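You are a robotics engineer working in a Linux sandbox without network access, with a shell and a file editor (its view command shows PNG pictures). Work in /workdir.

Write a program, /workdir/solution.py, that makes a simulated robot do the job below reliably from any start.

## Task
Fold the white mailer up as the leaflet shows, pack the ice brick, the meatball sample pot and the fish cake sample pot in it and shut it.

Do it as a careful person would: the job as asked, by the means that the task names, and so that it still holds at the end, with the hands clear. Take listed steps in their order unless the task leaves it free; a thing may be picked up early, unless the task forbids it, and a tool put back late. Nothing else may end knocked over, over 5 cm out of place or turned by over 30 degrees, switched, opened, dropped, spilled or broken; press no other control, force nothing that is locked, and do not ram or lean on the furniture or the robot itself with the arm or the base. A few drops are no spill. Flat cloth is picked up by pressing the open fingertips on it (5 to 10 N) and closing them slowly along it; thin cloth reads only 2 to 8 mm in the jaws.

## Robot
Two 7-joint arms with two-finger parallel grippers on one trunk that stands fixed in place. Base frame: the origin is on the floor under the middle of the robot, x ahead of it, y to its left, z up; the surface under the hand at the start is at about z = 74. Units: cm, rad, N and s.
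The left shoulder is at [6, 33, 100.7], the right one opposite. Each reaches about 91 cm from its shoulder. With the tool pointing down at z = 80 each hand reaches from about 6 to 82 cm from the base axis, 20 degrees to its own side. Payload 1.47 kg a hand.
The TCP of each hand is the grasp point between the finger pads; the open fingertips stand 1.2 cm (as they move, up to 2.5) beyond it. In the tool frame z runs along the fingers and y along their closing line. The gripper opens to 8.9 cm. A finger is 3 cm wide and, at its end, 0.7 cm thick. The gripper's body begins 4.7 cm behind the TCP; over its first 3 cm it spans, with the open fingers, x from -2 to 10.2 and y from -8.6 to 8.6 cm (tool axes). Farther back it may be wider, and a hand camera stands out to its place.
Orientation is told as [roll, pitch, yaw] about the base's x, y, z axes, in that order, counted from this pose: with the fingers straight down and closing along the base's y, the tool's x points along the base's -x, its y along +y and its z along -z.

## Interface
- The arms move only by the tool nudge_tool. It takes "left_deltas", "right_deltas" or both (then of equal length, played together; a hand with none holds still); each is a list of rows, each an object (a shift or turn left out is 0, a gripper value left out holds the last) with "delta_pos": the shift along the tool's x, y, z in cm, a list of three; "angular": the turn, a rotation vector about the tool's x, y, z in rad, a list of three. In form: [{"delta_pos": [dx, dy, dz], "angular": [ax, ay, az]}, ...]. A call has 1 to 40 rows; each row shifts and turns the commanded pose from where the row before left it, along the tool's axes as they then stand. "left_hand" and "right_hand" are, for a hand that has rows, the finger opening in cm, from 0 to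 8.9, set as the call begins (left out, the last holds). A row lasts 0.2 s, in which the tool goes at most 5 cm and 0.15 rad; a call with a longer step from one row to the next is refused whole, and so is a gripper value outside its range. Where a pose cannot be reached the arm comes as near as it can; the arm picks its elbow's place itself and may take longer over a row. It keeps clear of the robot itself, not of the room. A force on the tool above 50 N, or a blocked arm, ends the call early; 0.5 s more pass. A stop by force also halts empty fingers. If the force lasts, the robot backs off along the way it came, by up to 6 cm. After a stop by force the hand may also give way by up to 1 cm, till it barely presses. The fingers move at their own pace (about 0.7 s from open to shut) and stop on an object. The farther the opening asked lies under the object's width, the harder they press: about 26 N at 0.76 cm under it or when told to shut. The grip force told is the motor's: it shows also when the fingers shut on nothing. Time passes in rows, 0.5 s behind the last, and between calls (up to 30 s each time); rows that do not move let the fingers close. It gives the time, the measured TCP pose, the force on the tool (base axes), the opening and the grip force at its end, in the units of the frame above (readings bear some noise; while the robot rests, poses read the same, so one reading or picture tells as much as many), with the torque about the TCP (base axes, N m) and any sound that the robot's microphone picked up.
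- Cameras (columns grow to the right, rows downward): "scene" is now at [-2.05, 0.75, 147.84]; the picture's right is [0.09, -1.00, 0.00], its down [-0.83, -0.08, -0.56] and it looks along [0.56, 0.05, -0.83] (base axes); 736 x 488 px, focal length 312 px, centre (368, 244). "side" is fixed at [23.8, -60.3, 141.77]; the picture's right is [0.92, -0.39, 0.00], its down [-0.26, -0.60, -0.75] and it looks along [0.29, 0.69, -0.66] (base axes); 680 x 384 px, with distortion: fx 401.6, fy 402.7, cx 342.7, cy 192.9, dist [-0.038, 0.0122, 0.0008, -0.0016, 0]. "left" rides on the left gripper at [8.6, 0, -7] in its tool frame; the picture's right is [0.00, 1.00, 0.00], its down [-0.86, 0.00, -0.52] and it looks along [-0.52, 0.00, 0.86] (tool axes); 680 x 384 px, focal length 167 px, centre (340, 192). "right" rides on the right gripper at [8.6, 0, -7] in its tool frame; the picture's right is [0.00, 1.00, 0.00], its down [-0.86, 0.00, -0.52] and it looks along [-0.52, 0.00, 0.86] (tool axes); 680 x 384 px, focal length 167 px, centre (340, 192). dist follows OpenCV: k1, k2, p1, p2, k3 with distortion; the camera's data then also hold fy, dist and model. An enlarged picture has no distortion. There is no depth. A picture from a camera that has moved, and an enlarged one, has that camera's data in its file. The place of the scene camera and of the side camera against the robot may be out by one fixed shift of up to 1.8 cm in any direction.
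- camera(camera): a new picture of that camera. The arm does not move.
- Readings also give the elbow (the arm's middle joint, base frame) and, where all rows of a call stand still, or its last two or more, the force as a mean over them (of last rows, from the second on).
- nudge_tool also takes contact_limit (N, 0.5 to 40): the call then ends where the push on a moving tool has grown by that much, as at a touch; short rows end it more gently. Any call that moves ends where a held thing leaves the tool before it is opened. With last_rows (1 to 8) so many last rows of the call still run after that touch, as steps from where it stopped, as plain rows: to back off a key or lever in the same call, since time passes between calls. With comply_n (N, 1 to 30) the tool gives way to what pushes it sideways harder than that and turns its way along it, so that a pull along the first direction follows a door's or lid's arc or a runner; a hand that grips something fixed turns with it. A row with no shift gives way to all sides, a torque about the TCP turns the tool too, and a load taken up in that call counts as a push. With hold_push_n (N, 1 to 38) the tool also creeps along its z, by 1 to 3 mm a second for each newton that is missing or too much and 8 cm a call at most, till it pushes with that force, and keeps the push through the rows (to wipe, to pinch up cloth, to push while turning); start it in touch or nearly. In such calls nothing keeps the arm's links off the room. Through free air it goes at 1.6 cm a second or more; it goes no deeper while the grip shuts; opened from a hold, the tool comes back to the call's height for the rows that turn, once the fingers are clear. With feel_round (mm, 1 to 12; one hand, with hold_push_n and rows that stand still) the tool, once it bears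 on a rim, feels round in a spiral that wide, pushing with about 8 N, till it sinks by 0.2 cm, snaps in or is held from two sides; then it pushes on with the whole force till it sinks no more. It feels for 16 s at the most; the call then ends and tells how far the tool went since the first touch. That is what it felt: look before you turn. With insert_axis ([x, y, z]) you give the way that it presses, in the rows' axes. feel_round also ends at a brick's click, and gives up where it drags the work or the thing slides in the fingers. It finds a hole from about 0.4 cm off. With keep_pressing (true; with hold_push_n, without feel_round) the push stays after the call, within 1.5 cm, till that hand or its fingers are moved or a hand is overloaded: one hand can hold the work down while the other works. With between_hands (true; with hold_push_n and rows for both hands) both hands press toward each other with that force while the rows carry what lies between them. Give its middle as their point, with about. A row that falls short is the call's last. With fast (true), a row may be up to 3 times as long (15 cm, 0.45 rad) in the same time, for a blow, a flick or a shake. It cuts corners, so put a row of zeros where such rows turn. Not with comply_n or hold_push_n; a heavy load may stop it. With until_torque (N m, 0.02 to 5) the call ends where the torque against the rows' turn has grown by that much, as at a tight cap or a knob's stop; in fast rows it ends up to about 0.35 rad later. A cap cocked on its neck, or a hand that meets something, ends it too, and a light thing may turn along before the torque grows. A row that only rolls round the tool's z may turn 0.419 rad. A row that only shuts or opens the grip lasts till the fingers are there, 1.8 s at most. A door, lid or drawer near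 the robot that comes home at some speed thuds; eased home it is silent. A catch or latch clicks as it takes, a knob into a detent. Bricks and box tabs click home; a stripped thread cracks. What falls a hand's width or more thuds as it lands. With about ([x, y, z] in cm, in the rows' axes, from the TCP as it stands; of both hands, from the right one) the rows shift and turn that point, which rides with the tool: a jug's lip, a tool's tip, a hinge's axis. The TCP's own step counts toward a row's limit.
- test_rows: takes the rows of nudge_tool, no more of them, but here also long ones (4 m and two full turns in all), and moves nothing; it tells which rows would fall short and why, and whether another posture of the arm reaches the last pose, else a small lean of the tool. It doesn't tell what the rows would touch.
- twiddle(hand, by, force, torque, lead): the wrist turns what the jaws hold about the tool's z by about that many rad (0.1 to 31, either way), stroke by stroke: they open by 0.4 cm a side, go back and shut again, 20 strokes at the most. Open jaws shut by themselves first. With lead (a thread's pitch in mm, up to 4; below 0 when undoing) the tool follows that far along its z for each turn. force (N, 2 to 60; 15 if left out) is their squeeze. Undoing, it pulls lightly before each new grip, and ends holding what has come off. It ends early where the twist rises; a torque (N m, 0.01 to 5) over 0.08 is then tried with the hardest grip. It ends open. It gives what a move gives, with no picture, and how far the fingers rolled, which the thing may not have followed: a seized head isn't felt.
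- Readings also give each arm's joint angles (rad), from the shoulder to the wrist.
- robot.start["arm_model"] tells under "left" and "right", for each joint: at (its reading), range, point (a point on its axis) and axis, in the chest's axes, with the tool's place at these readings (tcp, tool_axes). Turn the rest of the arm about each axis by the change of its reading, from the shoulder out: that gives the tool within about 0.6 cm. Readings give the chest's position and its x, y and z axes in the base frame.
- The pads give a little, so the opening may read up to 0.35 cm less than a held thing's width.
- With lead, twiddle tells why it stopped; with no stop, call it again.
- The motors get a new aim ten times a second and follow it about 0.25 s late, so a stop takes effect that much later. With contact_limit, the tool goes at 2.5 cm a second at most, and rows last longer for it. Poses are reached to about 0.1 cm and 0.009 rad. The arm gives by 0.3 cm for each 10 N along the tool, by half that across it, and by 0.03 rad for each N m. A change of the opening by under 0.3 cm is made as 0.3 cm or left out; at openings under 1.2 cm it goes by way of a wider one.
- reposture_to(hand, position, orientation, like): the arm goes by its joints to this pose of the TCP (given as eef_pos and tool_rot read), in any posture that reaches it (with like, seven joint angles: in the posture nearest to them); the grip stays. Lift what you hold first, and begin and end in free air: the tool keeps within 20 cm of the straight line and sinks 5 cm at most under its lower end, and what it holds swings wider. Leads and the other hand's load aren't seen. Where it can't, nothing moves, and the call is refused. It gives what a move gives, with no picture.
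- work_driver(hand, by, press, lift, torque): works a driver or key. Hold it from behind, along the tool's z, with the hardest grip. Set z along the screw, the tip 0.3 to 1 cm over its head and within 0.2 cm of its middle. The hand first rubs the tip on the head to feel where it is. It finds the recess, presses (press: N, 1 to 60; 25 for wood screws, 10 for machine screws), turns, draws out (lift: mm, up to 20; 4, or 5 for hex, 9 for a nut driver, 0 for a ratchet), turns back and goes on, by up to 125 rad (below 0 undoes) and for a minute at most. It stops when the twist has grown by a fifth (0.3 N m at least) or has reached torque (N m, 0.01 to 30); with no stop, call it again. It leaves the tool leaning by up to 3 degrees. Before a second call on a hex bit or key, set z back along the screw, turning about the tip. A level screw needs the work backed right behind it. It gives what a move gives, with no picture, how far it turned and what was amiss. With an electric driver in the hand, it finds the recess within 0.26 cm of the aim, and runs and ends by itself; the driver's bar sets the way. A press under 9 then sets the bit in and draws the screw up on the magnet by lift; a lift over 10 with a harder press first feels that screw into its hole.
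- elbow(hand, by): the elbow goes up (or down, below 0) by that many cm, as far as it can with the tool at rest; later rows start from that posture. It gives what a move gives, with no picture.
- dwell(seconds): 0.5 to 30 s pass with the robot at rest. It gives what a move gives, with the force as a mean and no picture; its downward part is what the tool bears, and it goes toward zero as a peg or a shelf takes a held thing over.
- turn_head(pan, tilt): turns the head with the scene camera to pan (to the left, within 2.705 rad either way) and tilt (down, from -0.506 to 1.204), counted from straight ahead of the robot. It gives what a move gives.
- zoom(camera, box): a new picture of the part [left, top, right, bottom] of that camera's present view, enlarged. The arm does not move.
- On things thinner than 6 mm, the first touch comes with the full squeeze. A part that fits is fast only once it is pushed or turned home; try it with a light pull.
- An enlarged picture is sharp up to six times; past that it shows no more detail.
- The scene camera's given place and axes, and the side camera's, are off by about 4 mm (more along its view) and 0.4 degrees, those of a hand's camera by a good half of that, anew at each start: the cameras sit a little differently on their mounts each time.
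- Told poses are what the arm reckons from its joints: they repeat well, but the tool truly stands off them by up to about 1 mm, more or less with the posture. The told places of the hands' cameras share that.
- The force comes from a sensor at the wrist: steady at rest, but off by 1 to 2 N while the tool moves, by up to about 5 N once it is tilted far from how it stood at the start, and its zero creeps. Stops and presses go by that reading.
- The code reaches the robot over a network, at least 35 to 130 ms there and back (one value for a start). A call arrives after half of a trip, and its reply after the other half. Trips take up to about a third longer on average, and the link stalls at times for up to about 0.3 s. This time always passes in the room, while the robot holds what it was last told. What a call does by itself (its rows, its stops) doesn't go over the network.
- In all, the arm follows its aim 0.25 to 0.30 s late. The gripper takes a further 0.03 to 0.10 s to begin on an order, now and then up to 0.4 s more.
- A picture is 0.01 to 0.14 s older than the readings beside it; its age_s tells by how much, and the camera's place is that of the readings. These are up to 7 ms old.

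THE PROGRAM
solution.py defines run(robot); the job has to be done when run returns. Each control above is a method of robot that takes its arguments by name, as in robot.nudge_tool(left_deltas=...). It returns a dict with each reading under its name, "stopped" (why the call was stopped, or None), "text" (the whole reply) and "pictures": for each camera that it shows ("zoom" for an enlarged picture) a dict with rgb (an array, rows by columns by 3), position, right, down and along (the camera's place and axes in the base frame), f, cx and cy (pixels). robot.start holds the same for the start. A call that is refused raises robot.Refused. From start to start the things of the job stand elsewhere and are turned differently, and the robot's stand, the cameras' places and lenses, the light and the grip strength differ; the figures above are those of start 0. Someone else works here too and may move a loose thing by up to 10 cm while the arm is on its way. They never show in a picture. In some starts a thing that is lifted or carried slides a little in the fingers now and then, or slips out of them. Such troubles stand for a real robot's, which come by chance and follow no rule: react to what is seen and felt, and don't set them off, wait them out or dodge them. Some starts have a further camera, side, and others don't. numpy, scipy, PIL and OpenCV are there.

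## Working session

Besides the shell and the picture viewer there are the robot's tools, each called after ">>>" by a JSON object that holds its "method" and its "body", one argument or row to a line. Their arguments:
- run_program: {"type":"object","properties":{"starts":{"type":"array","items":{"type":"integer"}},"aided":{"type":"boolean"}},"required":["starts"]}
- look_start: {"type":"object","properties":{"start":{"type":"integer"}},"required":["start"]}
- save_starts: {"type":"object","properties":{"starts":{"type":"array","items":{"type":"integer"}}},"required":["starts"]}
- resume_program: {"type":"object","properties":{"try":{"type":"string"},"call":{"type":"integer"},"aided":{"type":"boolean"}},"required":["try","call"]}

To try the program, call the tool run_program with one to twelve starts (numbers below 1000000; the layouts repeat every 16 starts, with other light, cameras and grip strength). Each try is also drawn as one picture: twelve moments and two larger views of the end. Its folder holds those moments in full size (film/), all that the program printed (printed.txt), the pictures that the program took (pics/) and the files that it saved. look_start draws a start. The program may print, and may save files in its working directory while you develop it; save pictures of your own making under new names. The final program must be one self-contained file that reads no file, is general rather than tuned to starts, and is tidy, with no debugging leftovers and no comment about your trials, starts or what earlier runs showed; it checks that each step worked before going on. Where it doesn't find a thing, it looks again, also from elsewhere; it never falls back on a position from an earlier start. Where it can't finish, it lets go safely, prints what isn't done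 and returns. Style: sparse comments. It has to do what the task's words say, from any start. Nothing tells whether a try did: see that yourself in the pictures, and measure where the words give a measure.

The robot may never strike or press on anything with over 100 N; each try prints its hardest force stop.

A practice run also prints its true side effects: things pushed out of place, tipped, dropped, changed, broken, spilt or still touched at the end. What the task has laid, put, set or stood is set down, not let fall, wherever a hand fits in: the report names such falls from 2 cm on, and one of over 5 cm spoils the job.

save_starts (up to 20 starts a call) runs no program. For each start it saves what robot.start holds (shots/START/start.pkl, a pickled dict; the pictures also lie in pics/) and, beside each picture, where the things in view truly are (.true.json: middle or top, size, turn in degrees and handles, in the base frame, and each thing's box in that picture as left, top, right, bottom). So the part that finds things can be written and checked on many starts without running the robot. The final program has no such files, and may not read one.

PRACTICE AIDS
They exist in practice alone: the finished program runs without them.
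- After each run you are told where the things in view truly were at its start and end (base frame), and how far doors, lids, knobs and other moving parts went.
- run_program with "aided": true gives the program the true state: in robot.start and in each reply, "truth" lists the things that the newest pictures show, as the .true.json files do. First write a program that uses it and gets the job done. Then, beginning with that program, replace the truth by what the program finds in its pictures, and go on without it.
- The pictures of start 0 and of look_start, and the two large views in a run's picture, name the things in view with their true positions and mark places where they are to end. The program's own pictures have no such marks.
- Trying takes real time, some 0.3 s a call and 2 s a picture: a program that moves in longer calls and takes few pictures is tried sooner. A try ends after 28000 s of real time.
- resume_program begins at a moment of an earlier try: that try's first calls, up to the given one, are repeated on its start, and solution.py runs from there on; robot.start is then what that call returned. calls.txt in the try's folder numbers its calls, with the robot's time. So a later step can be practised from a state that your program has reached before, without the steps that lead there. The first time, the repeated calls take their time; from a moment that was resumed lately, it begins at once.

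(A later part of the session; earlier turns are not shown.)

```bash
cd /workdir && cat src/c_fold.py
```

```text
def bear_down(hand, newtons):
    """Presses straight down from the hand's pose of first touch."""
    # The arm gives outward under load, so the push is aimed toward the shoulder.
    way = -UP - 0.47 * unit((hand.rest[:3] - hand.shoulder) * [1, 1, 0])
    hand.go(hand.rest, shifted(hand.rest, way * newtons / STIFFNESS), step=0.6, settle=2)
    for _ in range(5):
        load = hand.load
        if abs(load[2] - newtons) < 3 and np.hypot(*load[:2]) < 2.5:
            return
        hand.by(way * np.clip((newtons - load[2]) / 17, -0.8, 0.8) + load * [1, 1, 0] / STIFFNESS, step=0.6, settle=2)
    if load[2] < newtons / 2:
        raise Trouble('the mailer was not felt under the fingers')


def hold_down(hand, point, camera, lean=(0, 0, 0), newtons=28):
    """Presses the shut fingertips on the card at `point`."""
    hand.rest = hand.pose(point + UP * (0.1 + 0.5 * sin(np.linalg.norm(lean))), camera, lean)
    hand.go(shifted(hand.rest, UP), step=2, settle=2)
    hand.tare()
    bear_down(hand, newtons)


def let_go(hand):
    hand.go(hand.rest, shifted(hand.rest, UP * 1.5), step=0.7)


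def stand_by(hand, box):
    """Beside the mailer, with the hand camera on it."""
    hand.go(hand.pose(box(hand.side * 21, -4, 18), -box.v), settle=1)


def pinch_front(hand, box):
    """Takes the front wall between the fingers, which stands it upright, and bears down on it."""
    s = hand.side
    hand.rest = hand.pose(box(s * 5.5, -5.15, 1.2), box.u * s)
    hand.go(hand.pose(box(s * 14, -8, 16), box.u * s), shifted(hand.rest, UP * 8 - box.v), width=5)
    hand.go(shifted(hand.rest, -box.v * 0.6), step=2.5)
    hand.go(hand.rest, width=2.5, step=0.3)
    hand.grip(0)
    hand.tare()
    bear_down(hand, 15)


def release_front(hand, box):
    hand.go(hand.rest, step=0.5)
    hand.grip(4.5)
    hand.by(-box.v * 0.5, UP * 8)
    stand_by(hand, box)


def tilted(pose, pivot, vector):
    rot = turn(vector)
    return as_pose(pivot + rot @ (pose[:3] - pivot), rot @ axes(pose), (0, 0, TIP), pose[3])


def sweep(pose, start, end):
    return [pose(a) for a in np.linspace(start, end, int(abs(end - start) / 10) + 2)]


def between(a, b, part):
    return Frame(*(a.origin + (b.origin - a.origin) * part), a.yaw + wrap(b.yaw - a.yaw) * part)


def slide_path(box, goal):
    """The blank is first slid to its place and then turned there."""
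    def frame(middle, yaw):
        return Frame(*(middle - turn([0, 0, yaw]) @ [0, 3, 0]), yaw)

    return [frame(middle, box.yaw) for middle in np.linspace(box(0, 3), goal(0, 3), 8)] \
        + [frame(goal(0, 3), box.yaw + angle) for angle in np.linspace(0, wrap(goal.yaw - box.yaw), 12)]


def drag_blank(arms, box, goal):
    """Slides the flat blank under a fingertip of each hand. Leaning fingers slide without chatter."""
    # The blank lags behind the fingers, so they turn farther than it has to.
    swing = np.clip(1.25 * wrap(goal.yaw - box.yaw), -100, 100)
    path = slide_path(box, Frame(*goal.origin[:2], box.origin[2], box.yaw + swing))

    def pose(hand, frame, height=0.):
        out = np.array([0, hand.side, 0])
        return hand.pose(frame(0, 3, CARD + 0.3 + height) + turn([0, 0, frame.yaw - box.yaw - swing / 2]) @ out * 10, AHEAD, out * 47)

    arms.move({hand: [pose(hand, box, 12), pose(hand, box, 1.2)] for hand in arms.hands}, width=0, settle=2)
    sunk = {}
    for hand in arms.hands:
        hand.tare()
        hand.by(-UP, step=0.4)
        if hand.press(-UP, 7, 2):
            sunk[hand] = hand.goal - pose(hand, box)
    if len(sunk) == 2:
        arms.move({hand: [pose(hand, frame) + sunk[hand] for frame in path] for hand in arms.hands}, step=1.2, contact_limit=25)
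    sh(arms, 'dragged')
    arms.move({hand: [shifted(hand.goal, UP * 12)] for hand in arms.hands})
    return between(box, goal, 0.85)


def feel_level(arms, box):
    """The height of the blank's upper face, as both hands feel it."""
    spots = {hand: hand.pose(box(0, 3, 1.5) + [0, 11 * hand.side, 0], AHEAD) for hand in arms.hands}
    arms.move({hand: [shifted(spot, UP * 10), spot] for hand, spot in spots.items()}, width=0, settle=2)
    levels = []
    for hand in arms.hands:
        hand.tare()
        hand.by(UP * -4, step=0.2, contact_limit=3)
        if not hand.press(-UP, 4, 1.5):
            raise Trouble('the table was not felt')
        levels.append(hand.measured()[2])
        hand.by(UP * 3)
    print('levels', levels)
    for hand in arms.hands:
        hand.home()
    return np.mean(levels)


SPREAD = 5.0


def get_under(hand, hinge, out, length, top, side):
    """Gets a fingertip under a flat flap whose free edge lies `length` from `hinge` along `out`.
    One finger lifts the edge by friction, then the other slides in below it."""
    lifter = (-1.5, side * (SPREAD / 2 + 0.4), reach(SPREAD))
    roll = -side * 20

    def pose(radius, height, skew, lean, roll):
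        face = turn([0, 0, side * skew]) @ out
        point = hinge + out * np.sqrt(radius ** 2 - height ** 2) + UP * height + np.cross(out, UP) * lifter[1]
        return hand.pose(point, face, face * lean, lifter, roll)

    hand.go(pose(length + 1.5, 4, -4, 0, 0), width=SPREAD)
    hand.go(pose(length + 0.8, 0.6, -4, 0, 0), step=2, settle=2)
    hand.tare()
    hand.by(UP * -0.6, step=0.3)
    if not hand.press(-UP, 4, 1):
        raise Trouble('the table was not felt')
    hand.by(UP * (hand.measured()[2] + 0.07 - hand.goal[2]), -out * 0.5, step=0.3, settle=2)
    hand.press(-out, 4.5, 1.5)
    offset = hand.goal - pose(length, 0, -4, 0, 0)
    sh(hand.arms, 'edge %s %s' % (offset[:3], hand.measured()[:3] - hand.goal[:3]))
    steps = [(0, 0.1, -5, 0, 0), (0.02, 0.25, -6, 0, roll / 4), (0.05, 0.5, -8, 0, roll / 2), (0.08, 0.75, -10, 0, roll * 0.75),
             (0.1, 1, -10, 0, roll), (0.05, 1, 6, 0, roll), (0.05, 1, 6, 30, roll)]
    hand.go(*[pose(length - less, part * top, *rest) + offset for less, part, *rest in steps], step=0.7)
    sh(hand.arms, 'walk')


def pusher(hand, hinge, out, width, side):
    """Poses that put the corner of one fingertip on the outside of a flap standing at an angle."""
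    face = turn([0, 0, side * 6]) @ out
    finger = -side * (width / 2 + 0.4)

    def pose(angle, radius=4.6):
        point = hinge + UP * CARD / 2 + (out * cos(angle) + UP * sin(angle)) * radius \
            + (out * sin(angle) - UP * cos(angle)) * CARD / 2 + np.cross(out, UP) * finger
        lean = min(35, 170 - angle, 20 * point[2] - 20 * hinge[2] - 10)
        return hand.pose(point, face, face * lean, (-1.5, finger, reach(width)))
    return pose


def raise_back_wall(arms, box):
    """Lifts the lid by its far edge, which folds the back wall up."""
    m = np.sign(box.v[1])
    hand, holder = arms.on(m), arms.on(-m)
    v, away = box.v, box.u * m
    arms.move({hand: [hand.pose(box(0, 27, 12), v)], holder: [holder.pose(box(0, -6, 12), away, -v * 50)]}, width=0)
    hold_down(holder, box(0, -3, CARD), away, -v * 50)
    get_under(hand, box(0, 5.15), v, 19.85, 4, -m)
    arc = pusher(hand, box(0, 5.15), v, SPREAD, -m)
    hand.go(arc(11, 18.3), arc(30, 18.3), arc(45, 18.1), arc(60, 17.5), arc(75, 12), arc(82, 7), *sweep(arc, 88, 132), step=0.9)
    sh(arms, '132')
    hand.go(*sweep(arc, 132, 50), step=1.5)
    let_go(holder)


def overfold_back_wall(arms, box, overfold):
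    """Card springs back by two fifths, so the wall is folded far past upright and held there."""
    m = np.sign(box.v[1])
    hand, holder = arms.on(m), arms.on(-m)
    arc = pusher(hand, box(0, 5.15), box.v, SPREAD, -m)
    hold_down(holder, box(0, -8, CARD), box.u * m, -box.v * 50)
    hand.go(shifted(arc(55), box.v * 5 + UP * min(hand.goal[2] - arc(55)[2], 14)), shifted(arc(55), box.v * 2))
    hand.go(*sweep(arc, 55, overfold), step=0.9)
    arms.dwell(10)
    sh(arms, 'dwelt')
    hand.go(*sweep(arc, overfold, 60), step=1.2)
    let_go(holder)
    hand.go(shifted(hand.goal, box.v * 7 + UP * 7), hand.pose(box(0, 16, 22), box.v), hand.pose(box(0, 11, 25), box.v), settle=2)
    sh(arms, 'free')


def fold_front_wall(arms, box, back, overfold):
    """Tips the mailer back by its lid to get a finger under the front wall, and overfolds that."""
    m = np.sign(box.v[1])
    hand, holder = arms.on(-m), arms.on(m)
    v, away = box.v, box.u * m

    def top(angle, radius=17.3):
        return holder.pose(box(0, 5.15 + radius * cos(angle), radius * sin(angle)), away, v * (90 - angle))

    def arc(angle):
        radius = np.interp(angle, (22, 60, 120), (3.4, 3.9, 4.3))
        point = box(-3.5 * m, -5.15 - radius * cos(angle) - sin(angle) * CARD / 2, radius * sin(angle) + (1 - cos(angle)) * CARD / 2)
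        return hand.pose(point, away, -v * np.interp(angle, (60, 120), (47, 42)), (0, -m * 0.4, TIP))

    arms.move({holder: [holder.pose(box(0, 16, 27), away)],
               hand: [hand.pose(box(0, -16, 7), away, -v * 50), shifted(arc(22), -v * 6 + UP * 3)]}, width=0)
    holder.go(top(back, 25), top(back), width=7, step=2.5)
    holder.grip(0)
    holder.go(*[top(a) for a in np.linspace(back, 59, 5)], step=1.2)
    sh(arms, 'tip')
    hand.go(shifted(arc(22), -v * 4), arc(22), step=2)
    sh(arms, 'under')
    holder.grip(6)
    holder.go(top(65, 23), holder.pose(box(5.5 * m, -1, 24), away), step=3)
    holder.go(holder.pose(box(5.5 * m, -0.3, 8), away), width=0)
    holder.go(holder.pose(box(5.5 * m, 0.6, 2), away), step=2)
    hold_down(holder, box(5.5 * m, 0.8, CARD), away)
    sh(arms, 'hold')
    hand.go(*sweep(arc, 22, overfold), step=0.9)
    sh(arms, 'over')
    arms.dwell(8)
    sh(arms, 'dwelt')
    hand.go(*sweep(arc, overfold, 60), step=1.2)
    let_go(holder)
    arms.move({holder: [holder.pose(box(5.5 * m, -1, 10), away), holder.pose(box(5.5 * m, -1, 26), away)],
               hand: [shifted(hand.goal, -v * 8 + UP * 6)]})
    sh(arms, 'free')
    holder.home()


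def carry_by_front(hand, box, goal):
    """Slides the mailer to `goal` by its front wall."""
    def grasp(frame, lift=0):
        return hand.pose(frame(0, -5.65, 2 + lift), -frame.u * hand.side, -frame.v * 14)

    hand.go(grasp(box, 8), width=5)
    hand.go(grasp(box), step=2)
    hand.grip(0)
    hand.go(*[grasp(between(box, goal, k)) for k in np.linspace(0, 1, 10)], step=1.5)
    hand.grip(4)
    hand.by(UP * 8)
    hand.home()


def fold_ear(hand, box, t, wall, overfold):
    """Pushes an ear round its upright crease, low down, with the wrist out to the side."""
    out, back = box.u * hand.side, box.v * t
    root = box(hand.side * 9, t * (5.15 + 1.1 * cos(wall)), 1.2)

    def pose(angle, off=0.):
        along = out * cos(angle) - back * sin(angle)
        normal = out * sin(angle) + back * cos(angle)
        corner = np.interp(angle, (85, 95), (-1.5, 1.5))
        point = root + along * np.interp(angle, (85, 95, 110, 130), (3.7, 2.3, 2.4, 2.9)) + normal * (CARD / 2 + off) - back * corner
        return hand.pose(point + out * 0.26 - UP * 0.3, -box.v, out * 50)

    hand.go(shifted(pose(0, 2.2), out * 7 + UP * 8), width=0)
    hand.go(shifted(pose(0, 2.2), out * 4 + UP * 2), pose(0, 2.2), step=3)
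    hand.go(*sweep(pose, 0, 85), *sweep(pose, 95, overfold), step=0.9)
    sh(hand.arms, 'ear')
    hand.arms.dwell(8)
    hand.go(*sweep(pose, overfold, 95), shifted(pose(95), out * 3), shifted(pose(95), out * 8 + UP * 2), step=1.2)
    sh(hand.arms, 'rel')


def erect_back(hand, box):
    """Pushes the top of the lid forward, which stands the back wall up."""
    s = hand.side

    def pose(angle, radius=18.):
        return hand.pose(box(s * 5, 5.75 + radius * cos(angle), radius * sin(angle)), box.u * s, box.u * s * 30)

    hand.go(hand.pose(box(s * 20, 6, 25), box.u * s, box.u * s * 30), pose(64, 25), width=0)
    hand.go(*sweep(pose, 64, 93), pose(84), pose(84, 24), step=2)
    hand.go(hand.pose(box(s * 22, 0, 24), -box.v))
    stand_by(hand, box)
    sh(hand.arms, 'erect')


def raiser(hand, box):
    """Poses of the hand whose inner finger lifts a side flap from below."""
    s = hand.side

    def pose(angle, width=0):
        point = box(s * (9.33 + 9.5 * cos(angle) + sin(angle) * CARD / 2), ROLL_AT, 9.5 * sin(angle))
        lean = np.interp(angle, (45, 90), (50, 0))
        return hand.pose(point, -box.v, box.u * s * lean, (0, s * (width / 2 + 0.4), reach(width)))
    return pose


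ROLL_AT = -0.8


def raise_side(hand, holder, box, far):
    """The holder tilts the mailer about its other side, so that a finger gets under this side's flap."""
    s = hand.side
    out, raising = box.u * s, raiser(hand, box)
    hand.go(shifted(raising(7), out * 5 + UP * 6), width=0)
    holder.go(holder.rest, tilted(holder.rest, box(-s * far, 0), -box.v * s * np.degrees(3 / (20.4 + far))), step=0.7)
    sh(hand.arms, 'tilt')
    hand.go(shifted(raising(7), out * 3), raising(7), step=1.5)
    holder.go(holder.rest, step=0.5, settle=2)
    bear_down(holder, 15)
    sh(hand.arms, 'down')
    hand.go(*sweep(raising, 7, 90), *sweep(raising, 90, 35), step=1.3)
    hand.by(out * 4, out * 2 + UP * 12)
    stand_by(hand, box)
    sh(hand.arms, 'raised')


def straddling(hand, box, u, w, width):
    """The upright hand with its inner fingertip at (u, w) and its outer one beyond the side wall."""
    return hand.pose(box(hand.side * (u + width / 2), ROLL_AT, w), -box.v, at=(0, 0, reach(width)))


def rolling(hand, box, angle, width):
    """The inner finger bends the side flap over the ears. Toward the end it rises, so that the tab slides over the floor."""
    pivot, radius = (9.33, 4.2) if angle <= 90 else (8.65, np.interp(angle, (90, 110, 140, 155, 180), (3.5, 3.5, 4.2, 4.5, 3.8)))
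    u = pivot - radius * sin(angle) + cos(angle) * CARD / 2 + np.interp(angle, (70, 110), (0.4, 0))
    return straddling(hand, box, u, 5.45 + radius * cos(angle) + sin(angle) * CARD / 2, width)


def roll_side(hand, box):
    """Stands a raised side flap up and bends it inward."""
    out, raising = box.u * hand.side, raiser(hand, box)
    hand.go(shifted(raising(28), out * 5 + UP * 8), shifted(raising(28), out * 4), width=0)
    hand.go(*sweep(raising, 28, 55), step=1.3)
    hand.grip(5)
    hand.go(*[raising(a, 5) for a in (70, 80, 88)], step=0.8, settle=1)
    hand.go(*[rolling(hand, box, a, 5) for a in (0, *range(15, 126, 14))], step=0.8)
    sh(hand.arms, 'r113')


def gather_side(hand, box):
    """Stands a side wall that has sprung open up with the outer finger, and brings the inner one down on its flap."""
    s = hand.side

    def pose(angle, lean=50, width=7.):
        point = box(s * (9.5 + 3.8 * cos(angle)), ROLL_AT, 3.8 * sin(angle))
        return hand.pose(point, -box.v, box.u * s * lean, (0, -s * width / 2, reach(width)))

    hand.go(shifted(pose(35), box.u * s * 3 + UP * 9), shifted(pose(35), box.u * s * 3), width=7)
    hand.go(*sweep(pose, 35, 88), step=0.8)
    sh(hand.arms, 'gather')
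    hand.go(pose(88, 30, 5), width=5, step=0.5)
    hand.go(pose(88, 15, 5), rolling(hand, box, 120, 5), step=0.6)
    sh(hand.arms, 'gathered')


def lock_side(hand, box):
    """Pinches the side wall double and pushes its tab into the slot. Tells whether it clicked."""
    clicks = hand.arms.clicks
    for angle, width in ((128, 4.8), (140, 4.2), (152, 3.4), (164, 2.5), (174, 1.7)):
        hand.go(rolling(hand, box, angle, width + 0.5), step=0.7)
        hand.go(rolling(hand, box, angle, width), width=width, step=0.7, settle=1)
    for height in (1.8, 2.2, 2.6):
        hand.go(straddling(hand, box, 8.92, height - 0.4, 0), straddling(hand, box, 8.92, height, 0), width=0, step=0.12, settle=2)
        sh(hand.arms, f'pinch {hand.width}')
        if hand.width < 1.2:
            hand.by(UP * -1.3, step=0.15, settle=2)
            break
        hand.grip(2.2)
    hand.grip(3)
    hand.go(straddling(hand, box, 8.9, 7.5, 0))
    hand.go(straddling(hand, box, 8.9, 6.6, 0), width=0, step=0.3, settle=2)
    hand.tare()
    hand.by(UP * -0.8, step=0.4)
    hand.press(-UP, 12, 1)
    sh(hand.arms, 'press')
    hand.by(UP * 3)
    return hand.arms.clicks > clicks
```

```bash
cd /workdir && cat src/f_job.py src/d_pack.py
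```

```text
class Job:
    def __init__(self, robot):
        self.arms = Arms(robot)
        self.eyes = Eyes(self.arms)
        self.mailer = Mailer(Frame(52, 0, self.arms.table, 0))
        self.places = {}

    @property
    def box(self):
        return self.mailer.frame

    @property
    def angles(self):
        return self.mailer.angles

    def look(self, creases=None, *hands):
        self.eyes.track(self.mailer, creases or {}, ['scene'] + [hand.name for hand in hands])

    def all_views(self):
        return [self.eyes.whole(camera) for camera in ('scene', 'left', 'right')]

    def go_home(self):
        for hand in self.arms.hands:
            hand.home()

    def survey(self):
        self.go_home()
        views = self.all_views()
        seek(self.mailer, views[:1], 28, np.arange(0, 360, 5))
        fit(self.mailer, views[:1], cameras=['scene'], reaches=(1, 0.6, 0.4))
        near = [self.eyes.round(self.mailer, view.camera, 4) for view in views]
        if fit(self.mailer, near, cameras=self.eyes.errors, reaches=(2.5, 2.5, 1.5, 1, 0.5, 0.3)) < 0.4:
            raise Trouble('the blank is not to be seen')
        self.top, self.edge = table_top(self.mailer, views[0])
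        self.flat_goal = Frame(np.clip(44, self.edge + 10, self.edge + 18), 0, self.arms.table, 0 if cos(self.box.yaw) > 0 else 180)
        self.work_goal = Frame(np.clip(46, self.edge + 10, self.edge + 22), 0, self.arms.table, 90)
        for thing in THINGS:
            self.find(thing, views)
        print('edge', self.edge)

    def find(self, thing, views):
        """Looks for a thing on the table: in these views, then with the hands at other places."""
        middle = np.array([self.edge + 24, 0, self.arms.table])
        for x, y in ((-20, 20), (-5, 25), (-12, 45), (None, None)):
            self.places[thing] = self.eyes.spot(thing, views, middle, (25, 55))
            if self.places[thing] or x is None:
                break
            self.arms.move({hand: [hand.pose(middle + [x, y * hand.side, 28], AHEAD)] for hand in self.arms.hands}, settle=2)
            views = self.all_views()
        if not self.places[thing]:
            raise Trouble(f'the {thing.name} is not to be seen')

    def is_clear(self, points, room):
        """Whether a thing may wait at these points: out of the way of the blank and the hands, and in reach."""
        clear = np.linalg.norm(np.abs(points[:, :2]) - self.arms.left.shoulder[:2], axis=1) < 60
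        for goal in (self.flat_goal, self.work_goal):
            clear &= (np.abs(points[:, 0] - goal.origin[0]) > 10 + room) | (np.abs(points[:, 1]) > 36 + room)
        for frame in slide_path(self.box, self.flat_goal):
            for *_, outline in PANELS.values():
                clear &= ~within(outline, frame.local(points)[:, :2], room)
        return clear

    def free_spot(self, thing):
        centre = self.places[thing][0]
        spots = self.top[self.is_clear(self.top, 7) & (self.top[:, 1] * centre[1] > 0)]
        crowd = np.array([len(near) for near in spatial.cKDTree(self.top).query_ball_point(spots, 5)])
        cost = np.linalg.norm(spots - centre, axis=1) + 5 * (crowd.max() - crowd)
        for other, (place, _) in self.places.items():
            cost += 500 * (np.linalg.norm(spots - place, axis=1) < 11) * (other is not thing)
        return np.r_[spots[cost.argmin(), :2], self.arms.table]

    def best_grasp(self, hand, thing, wanted_lean):
        """The facing, lean and opening that keep the gripper farthest from the mailer and the other things."""
        centre, axis = self.places[thing]
        obstacles = np.vstack([self.mailer.surface()] + [solid(other) @ turn([0, 0, heading(way)]).T + place
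                                                         for other, (place, way) in self.places.items() if other is not thing])
        obstacles = spatial.cKDTree(obstacles[obstacles[:, 2] > self.arms.table + 0.6])
        ways = (axis, -axis) if thing is BRICK else [turn([0, 0, angle]) @ AHEAD for angle in range(-135, 136, 15)]

        def merit(grasp):
            way, lean, width = grasp
            pose = grasp_pose(hand, thing, centre, way, lean)
            room = obstacles.query(np.vstack([gripper_points(shifted(pose, UP * up), width) for up in (0, 3, 6)]))[0].min()
            strain = max(hand.stretch(shifted(pose, UP * 9)) - 61, 0)
            return min(room, 0.9) + min(room, 3) / 5 + 0.1 * way[0] + 0.2 * width + 0.3 * (lean == wanted_lean) - strain / 3

        return max(((way, lean, thing.width + gap) for way in ways for lean in (0, 22) for gap in (1.3, 2.6)), key=merit)

    def pick_up(self, thing, wanted_lean):
        """Takes a thing where it is seen from close by. Returns the hand and its lean."""
        for _ in range(6):
            centre = self.places[thing][0]
            hand = self.arms.on(centre[1])
            camera, lean, width = self.best_grasp(hand, thing, wanted_lean)
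            above = shifted(grasp_pose(hand, thing, centre, camera, lean), UP * 9)
            hand.go(above, width=width, settle=2)
            seen = self.eyes.spot(thing, [self.eyes.whole(hand.name)], np.r_[centre[:2], self.arms.table], 15)
            if seen:
                self.places[thing] = seen
            if seen and np.linalg.norm(seen[0] - centre) < 1.5:
                grasp = grasp_pose(hand, thing, seen[0], seen[1] * np.sign(seen[1] @ camera) if thing is BRICK else camera, lean)
                hand.go(shifted(grasp, UP * 5), step=2.5)
                if hand.go(grasp, step=0.5, contact_limit=6):
                    hand.grip(thing.width - 0.8, 5)
                    if abs(hand.width - thing.width) < 0.5:
                        return hand, lean
                    hand.grip(width)
                hand.go(above)
            elif not seen:
                hand.go(shifted(above, UP * 15))
                self.find(thing, self.all_views())
        raise Trouble(f'the {thing.name} could not be taken')

    def clearing(self, *points):
        """The height at which a thing is carried between these points: low, but over what stands there."""
        line = np.linspace(*points, 30)[:, :2]
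        standing = np.vstack([self.mailer.surface()] + [place + UP * 2.2 for place, _ in self.places.values()])
        near = spatial.cKDTree(line).query(standing[:, :2])[0] < 7
        return min(standing[near, 2].max(initial=0) - self.arms.table + 1, 6.6)

    def carry(self, thing, lean, deliver):
        """Takes a thing and has it delivered; if it slips out on the way, finds it and takes it again."""
        for _ in range(6):
            hand, held_at = self.take_again(thing) if self.is_packed(thing) else self.pick_up(thing, lean or 0)
            try:
                if lean in (None, held_at):
                    return deliver(hand, thing, held_at)
                self.park(hand, thing, held_at)
            except Slipped:
                self.places[thing] = np.r_[hand.goal[:2], self.arms.table], self.places[thing][1]
                hand.by(UP * 8)
                if self.walled and np.all(np.abs(self.in_box(thing)) < (17, 12)):
                    self.inspect(hand)
        raise Trouble(f'the {thing.name} keeps slipping')

    def park(self, hand, thing, lean):
        spot = self.free_spot(thing)
        print('park', thing.name, spot)
        pose, height = grasp_pose(hand, thing, spot, AHEAD, lean), self.clearing(self.places[thing][0], spot)
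        hand.go(shifted(hand.goal, UP * height), shifted(pose, UP * height), shifted(pose, UP * 1.5), step=3, carrying=True)
        set_down(hand, thing, pose)
        self.places[thing] = spot, AHEAD
        hand.by(UP * 7)

    def make_room(self):
        for thing in THINGS:
            if not self.is_clear(self.places[thing][0][None], 5)[0]:
                self.carry(thing, None, self.park)
        self.go_home()

    def place_blank(self):
        goal = self.flat_goal
        for _ in range(7):
            self.look()
            if np.linalg.norm(self.box.origin - goal.origin) < 2 and abs(wrap(self.box.yaw - goal.yaw)) < 6:
                self.arms.table = self.box.origin[2] = feel_level(self.arms, self.box) - CARD
                return self.eyes.calibrate(self.mailer)
            self.mailer.frame = drag_blank(self.arms, self.box, goal)
            self.go_home()
        raise Trouble('the blank could not be slid into place')

    def stand_back_wall(self):
        hand, overfold = self.arms.on(self.box.v[1]), 157
        creases = {'back': (0, 105), 'lid': (0, 0), 'tuck': (0, 0)}
        for _ in range(5):
            if self.angles['back'] < 40:
                raise_back_wall(self.arms, self.box)
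                self.look(creases)
            else:
                overfold_back_wall(self.arms, self.box, overfold)
                self.look(creases, hand)
                overfold += 3
            if self.angles['back'] > 83:
                return
        if self.angles['back'] < 75:
            raise Trouble('the back wall does not stand')

    def stand_front_wall(self):
        overfold = 136
        for _ in range(3):
            fold_front_wall(self.arms, self.box, self.angles['back'], overfold)
            self.go_home()
            self.look({'back': (60, 105), 'front': (0, 100)})
            if self.angles['front'] > 62:
                return
            overfold += 5
        raise Trouble('the front wall does not stand')

    def turn_to_work(self):
        goal = self.work_goal
        for _ in range(3):
            carry_by_front(self.arms.on(-self.box.v[1]), self.box, goal)
            self.mailer.frame = goal
            for hand in self.arms.hands:
                stand_by(hand, goal)
            self.look({'back': (60, 105), 'front': (50, 100)}, *self.arms.hands)
            if np.linalg.norm(self.box.origin - goal.origin) < 3 and abs(wrap(self.box.yaw - goal.yaw)) < 8:
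                return
        raise Trouble('the mailer could not be turned')

    def hold_front(self, holder, hand):
        pinch_front(holder, self.box)
        self.angles['front'] = 90
        self.look({'back': (60, 105)}, hand)

    def overfold(self, creases, fold, aim, wanted, hand):
        """Folds each crease to `aim`, and farther as long as it springs back to less than `wanted`."""
        aims = dict.fromkeys(creases, aim)
        for _ in range(3):
            for crease, angle in aims.items():
                fold(crease, angle)
            stand_by(hand, self.box)
            self.look(dict.fromkeys(creases, (-15, 110)), hand)
            aims = {crease: min(angle + np.clip(wanted + 4 - self.angles[crease], 0, 8) * 1.6, aim + 14)
                    for crease, angle in aims.items() if self.angles[crease] < wanted}
            if not aims:
                return
        if min(self.angles[crease] for crease in aims) < wanted - 10:
            raise Trouble('a flap does not stay folded')

    def fold_ears(self):
        left, right = self.arms.hands
        for hand, holder in ((left, right), (right, left)):
            def fold(crease, angle):
                wall = crease[0].split()[0]
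                fold_ear(hand, self.box, 1 if wall == 'back' else -1, self.angles[wall], angle)

            self.hold_front(holder, hand)
            self.overfold([('back ear', hand.side), ('front ear', hand.side)], fold, 156, 85, hand)
            if holder is right:
                release_front(holder, self.box)
                self.look({'back': (60, 105), 'front': (60, 100)}, left, right)

    def fold_sides(self):
        left, right = self.arms.hands
        for hand, holder, far in ((right, left, 20.4), (left, right, 9.47)):
            s = hand.side
            if hand is left:
                self.hold_front(holder, hand)
            raise_side(hand, holder, self.box, far)
            if hand is right:
                erect_back(hand, self.box)
            self.look({('outer', s): (0, 70), 'back': (60, 105)}, hand)
            roll_side(hand, self.box)
            for again in (True, True, False):
                if lock_side(hand, self.box):
                    break
                if not again:
                    raise Trouble('the tab of a side wall does not click in')
                gather_side(hand, self.box)
            stand_by(hand, self.box)
            self.angles.update({('outer', s): 90, ('top', s): 88, ('inner', s): 92, ('back ear', s): 90, ('front ear', s): 90})
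            release_front(holder, self.box)
            self.look({'back': (80, 95), 'front': (80, 95), ('outer', s): (30, 90)}, left, right)

    @property
    def walled(self):
        return self.angles['outer', 1] > 60

    def in_box(self, thing):
        return self.box.local(self.places[thing][0])[:2]

    def is_packed(self, thing):
        return self.walled and np.all(np.abs(self.in_box(thing)) < (8, 4.5))

    def inspect(self, hand):
        """Looks into the mailer from above and notes what lies in it."""
        box = self.box
        beside, above = (hand.pose(box(hand.side * 3, v, 23), -box.v) for v in (-3, 4))
        hand.go(beside, above, settle=2)
        self.look({}, hand)
        view = self.eyes.close(hand.name, self.box.origin + grid(7, 10, 1))
        for thing in THINGS:
            seen = self.eyes.spot(thing, [view], self.box(0, 0, CARD), (5, 8.5))
            if seen:
                self.places[thing] = seen
            elif self.is_packed(thing):
                self.places[thing] = self.box(hand.side * 14, 0), AHEAD
        hand.go(beside)

    def arrange(self, thing, place, tolerance):
        """Slides a thing in the mailer till it is seen at `place`."""
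        for _ in range(4):
            if not self.is_packed(thing) or np.abs(self.in_box(thing) - place).max() < tolerance:
                return
            hand = self.arms.on(place[0])
            self.make_way(hand)
            slide_thing(hand, self.box, self.in_box(thing), place)
            self.inspect(hand)

    def make_way(self, hand):
        stand_by(self.arms.on(-hand.side), self.box)

    def take_again(self, thing):
        """Takes a thing that has fallen into the mailer, to set it down properly."""
        lowered, _, lean, _ = BERTHS[thing]
        self.arrange(thing, np.array(lowered), 0.7)
        hand = self.arms.on(lowered[0])
        self.make_way(hand)
        grasp = grasp_pose(hand, thing, self.places[thing][0], -self.box.v, lean)
        hand.go(shifted(grasp, UP * 18 - self.box.v * 2), shifted(grasp, UP * 7 - self.box.v), shifted(grasp, UP * 3), width=thing.width + 1)
        hand.go(grasp, step=0.5, contact_limit=6)
        hand.grip(thing.width - 0.8, 5)
        return hand, lean

    def stow(self, hand, thing, lean):
        box, (lowered, final) = self.box, BERTHS[thing][:2]

        def over(place, height):
            return grasp_pose(hand, thing, box(*place, CARD + height), -box.v, lean)

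        if not self.is_packed(thing):
            s, height = hand.side, self.clearing(self.places[thing][0], box(hand.side * 18, -2))
            path = [shifted(hand.goal, UP * height)]
            if np.any(np.abs(self.in_box(thing)) > (18, 6)):
                path += [over((s * 18, -2), height), over((s * 14.5, -1.5), 6.3)]
            hand.go(*path, over((s * 5, -1.2), 6.3), over((s * 4, -1), 3.5), over(lowered, 3), step=3, carrying=True)
        hand.go(over(lowered, 0.6), step=1.5, carrying=True)
        set_down(hand, thing, over(final, 0))
        self.places[thing] = box(*final), AHEAD
        hand.go(over((final[0], -1.5), 9))
        self.inspect(hand)

    def pack(self, thing):
        for _ in range(3):
            self.carry(thing, BERTHS[thing][2], self.stow)
            self.arrange(thing, np.array(BERTHS[thing][1]), 0.7)
            for hand in self.arms.hands:
                stand_by(hand, self.box)
            print('packed', self.in_box(thing))
            if self.is_packed(thing):
                return
        raise Trouble(f'the {thing.name} is not in the mailer')

    def fold_lid_flaps(self):
        left, right = self.arms.hands
        pinch_level(right, self.box, self.box(-6.2, 5.15, 11.5), 0)
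        self.look({'lid': (0, 0)}, left)
        self.overfold(['tuck'], lambda _, angle: fold_tuck(left, self.box, angle), 130, 70, left)
        self.overfold([('wing', 1)], lambda _, angle: fold_wing(left, self.box, angle), 152, 85, left)
        pinch_tuck(left, self.box)
        release_level(right, self.box)
        self.overfold([('wing', -1)], lambda _, angle: fold_wing(right, self.box, angle), 152, 85, right)
        hold_side(right, self.box)
        release_tuck(left, self.box)
        stand_by(left, self.box)

    def shut(self):
        left, right = self.arms.hands
        self.look({'lid': (0, 0), 'tuck': (60, 90)}, left)
        shut_lid(left, self.box, self.angles['lid'])
        let_go(right)
        right.by(-self.box.u * 5 + UP * 5)
        for hand in self.arms.hands:
            stand_by(hand, self.box)
        self.look({'lid': (0, 95)}, left, right)
        self.go_home()

    def steps(self):
        yield 'survey', self.survey
        yield 'room', self.make_room
        yield 'place', self.place_blank
        yield 'back', self.stand_back_wall
        yield 'front', self.stand_front_wall
        yield 'turn', self.turn_to_work
        yield 'ears', self.fold_ears
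        yield 'sides', self.fold_sides
        for thing in THINGS:
            yield thing.name, lambda: self.pack(thing)
        yield 'flaps', self.fold_lid_flaps
        yield 'shut', self.shut


# Where each thing is lowered and where it is then slid to (u, v), the hand's lean, and its grip ahead of the middle.
BERTHS = {BRICK: ((-3.2, 0.4), (-4.1, 0.4), 0, 1.5),
          MEATBALL: ((2.6, 1.5), (1.9, 2.4), 22, 0),
          FISH_CAKE: ((4.1, -2.1), (4.2, -1.5), 0, 0)}


def grasp_pose(hand, thing, centre, camera, lean):
    """The pose that holds `thing` by its sides when it stands at `centre`."""
    point = centre + unit(camera) * BERTHS[thing][3] + UP * (0.7 + 1.3 * sin(lean))
    return hand.pose(point, camera, unit(camera) * lean, (0, 0, reach(thing.width)))


def gripper_points(pose, width):
    span = 5.1 + 0.4 * width
    fingers = [(x, s * (width / 2 + 0.7), z) for x in (-1.5, 0, 1.5) for s in (1, -1) for z in np.arange(reach(width), -2, -0.7)]
    body = [(x, y, z) for x in (-2, 0, 2) for y in np.linspace(-span, span, 13) for z in (-4.7, -7.7)]
    behind = [(x, y, z) for x, z in ((-5.8, -8.2), (-5.8, -11.8), (6, -4.7), (10.2, -4.7)) for y in (-3, 0, 3)]
    return tcp(pose) + np.array(fingers + body + behind) @ axes(pose).T


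def set_down(hand, thing, pose):
    """Lowers the held thing till it stands, and only then opens the fingers."""
    if hand.go(shifted(pose, UP * 0.4), step=0.6, settle=2, carrying=True, contact_limit=5):
        hand.tare()
        hand.by(UP * -0.3, step=0.3, carrying=True)
        hand.press(-UP, 2.5, 1)
    hand.grip(thing.width + 0.7)
    hand.by(UP * 3, step=1.5)


def slide_thing(hand, box, start, end):
    """Slides a thing over the mailer's floor under the shut fingertips. Places are (u, v)."""
    offset = np.clip(start, (-5.5, -1.4), (5.5, 2)) - start

    def pose(place, height):
        return hand.pose(box(*(place + offset), height), -box.v, -box.v * 22)

    hand.go(pose(start, 22), pose(start, 6.5), width=0, settle=2)
    hand.tare()
    hand.go(pose(start, 2), step=0.4, contact_limit=3)
    if hand.press(-UP, 3, 0.8):
        hand.by(box.axes[:, :2] @ (end - start), step=0.4, contact_limit=8)
    hand.by(UP * 6)
```

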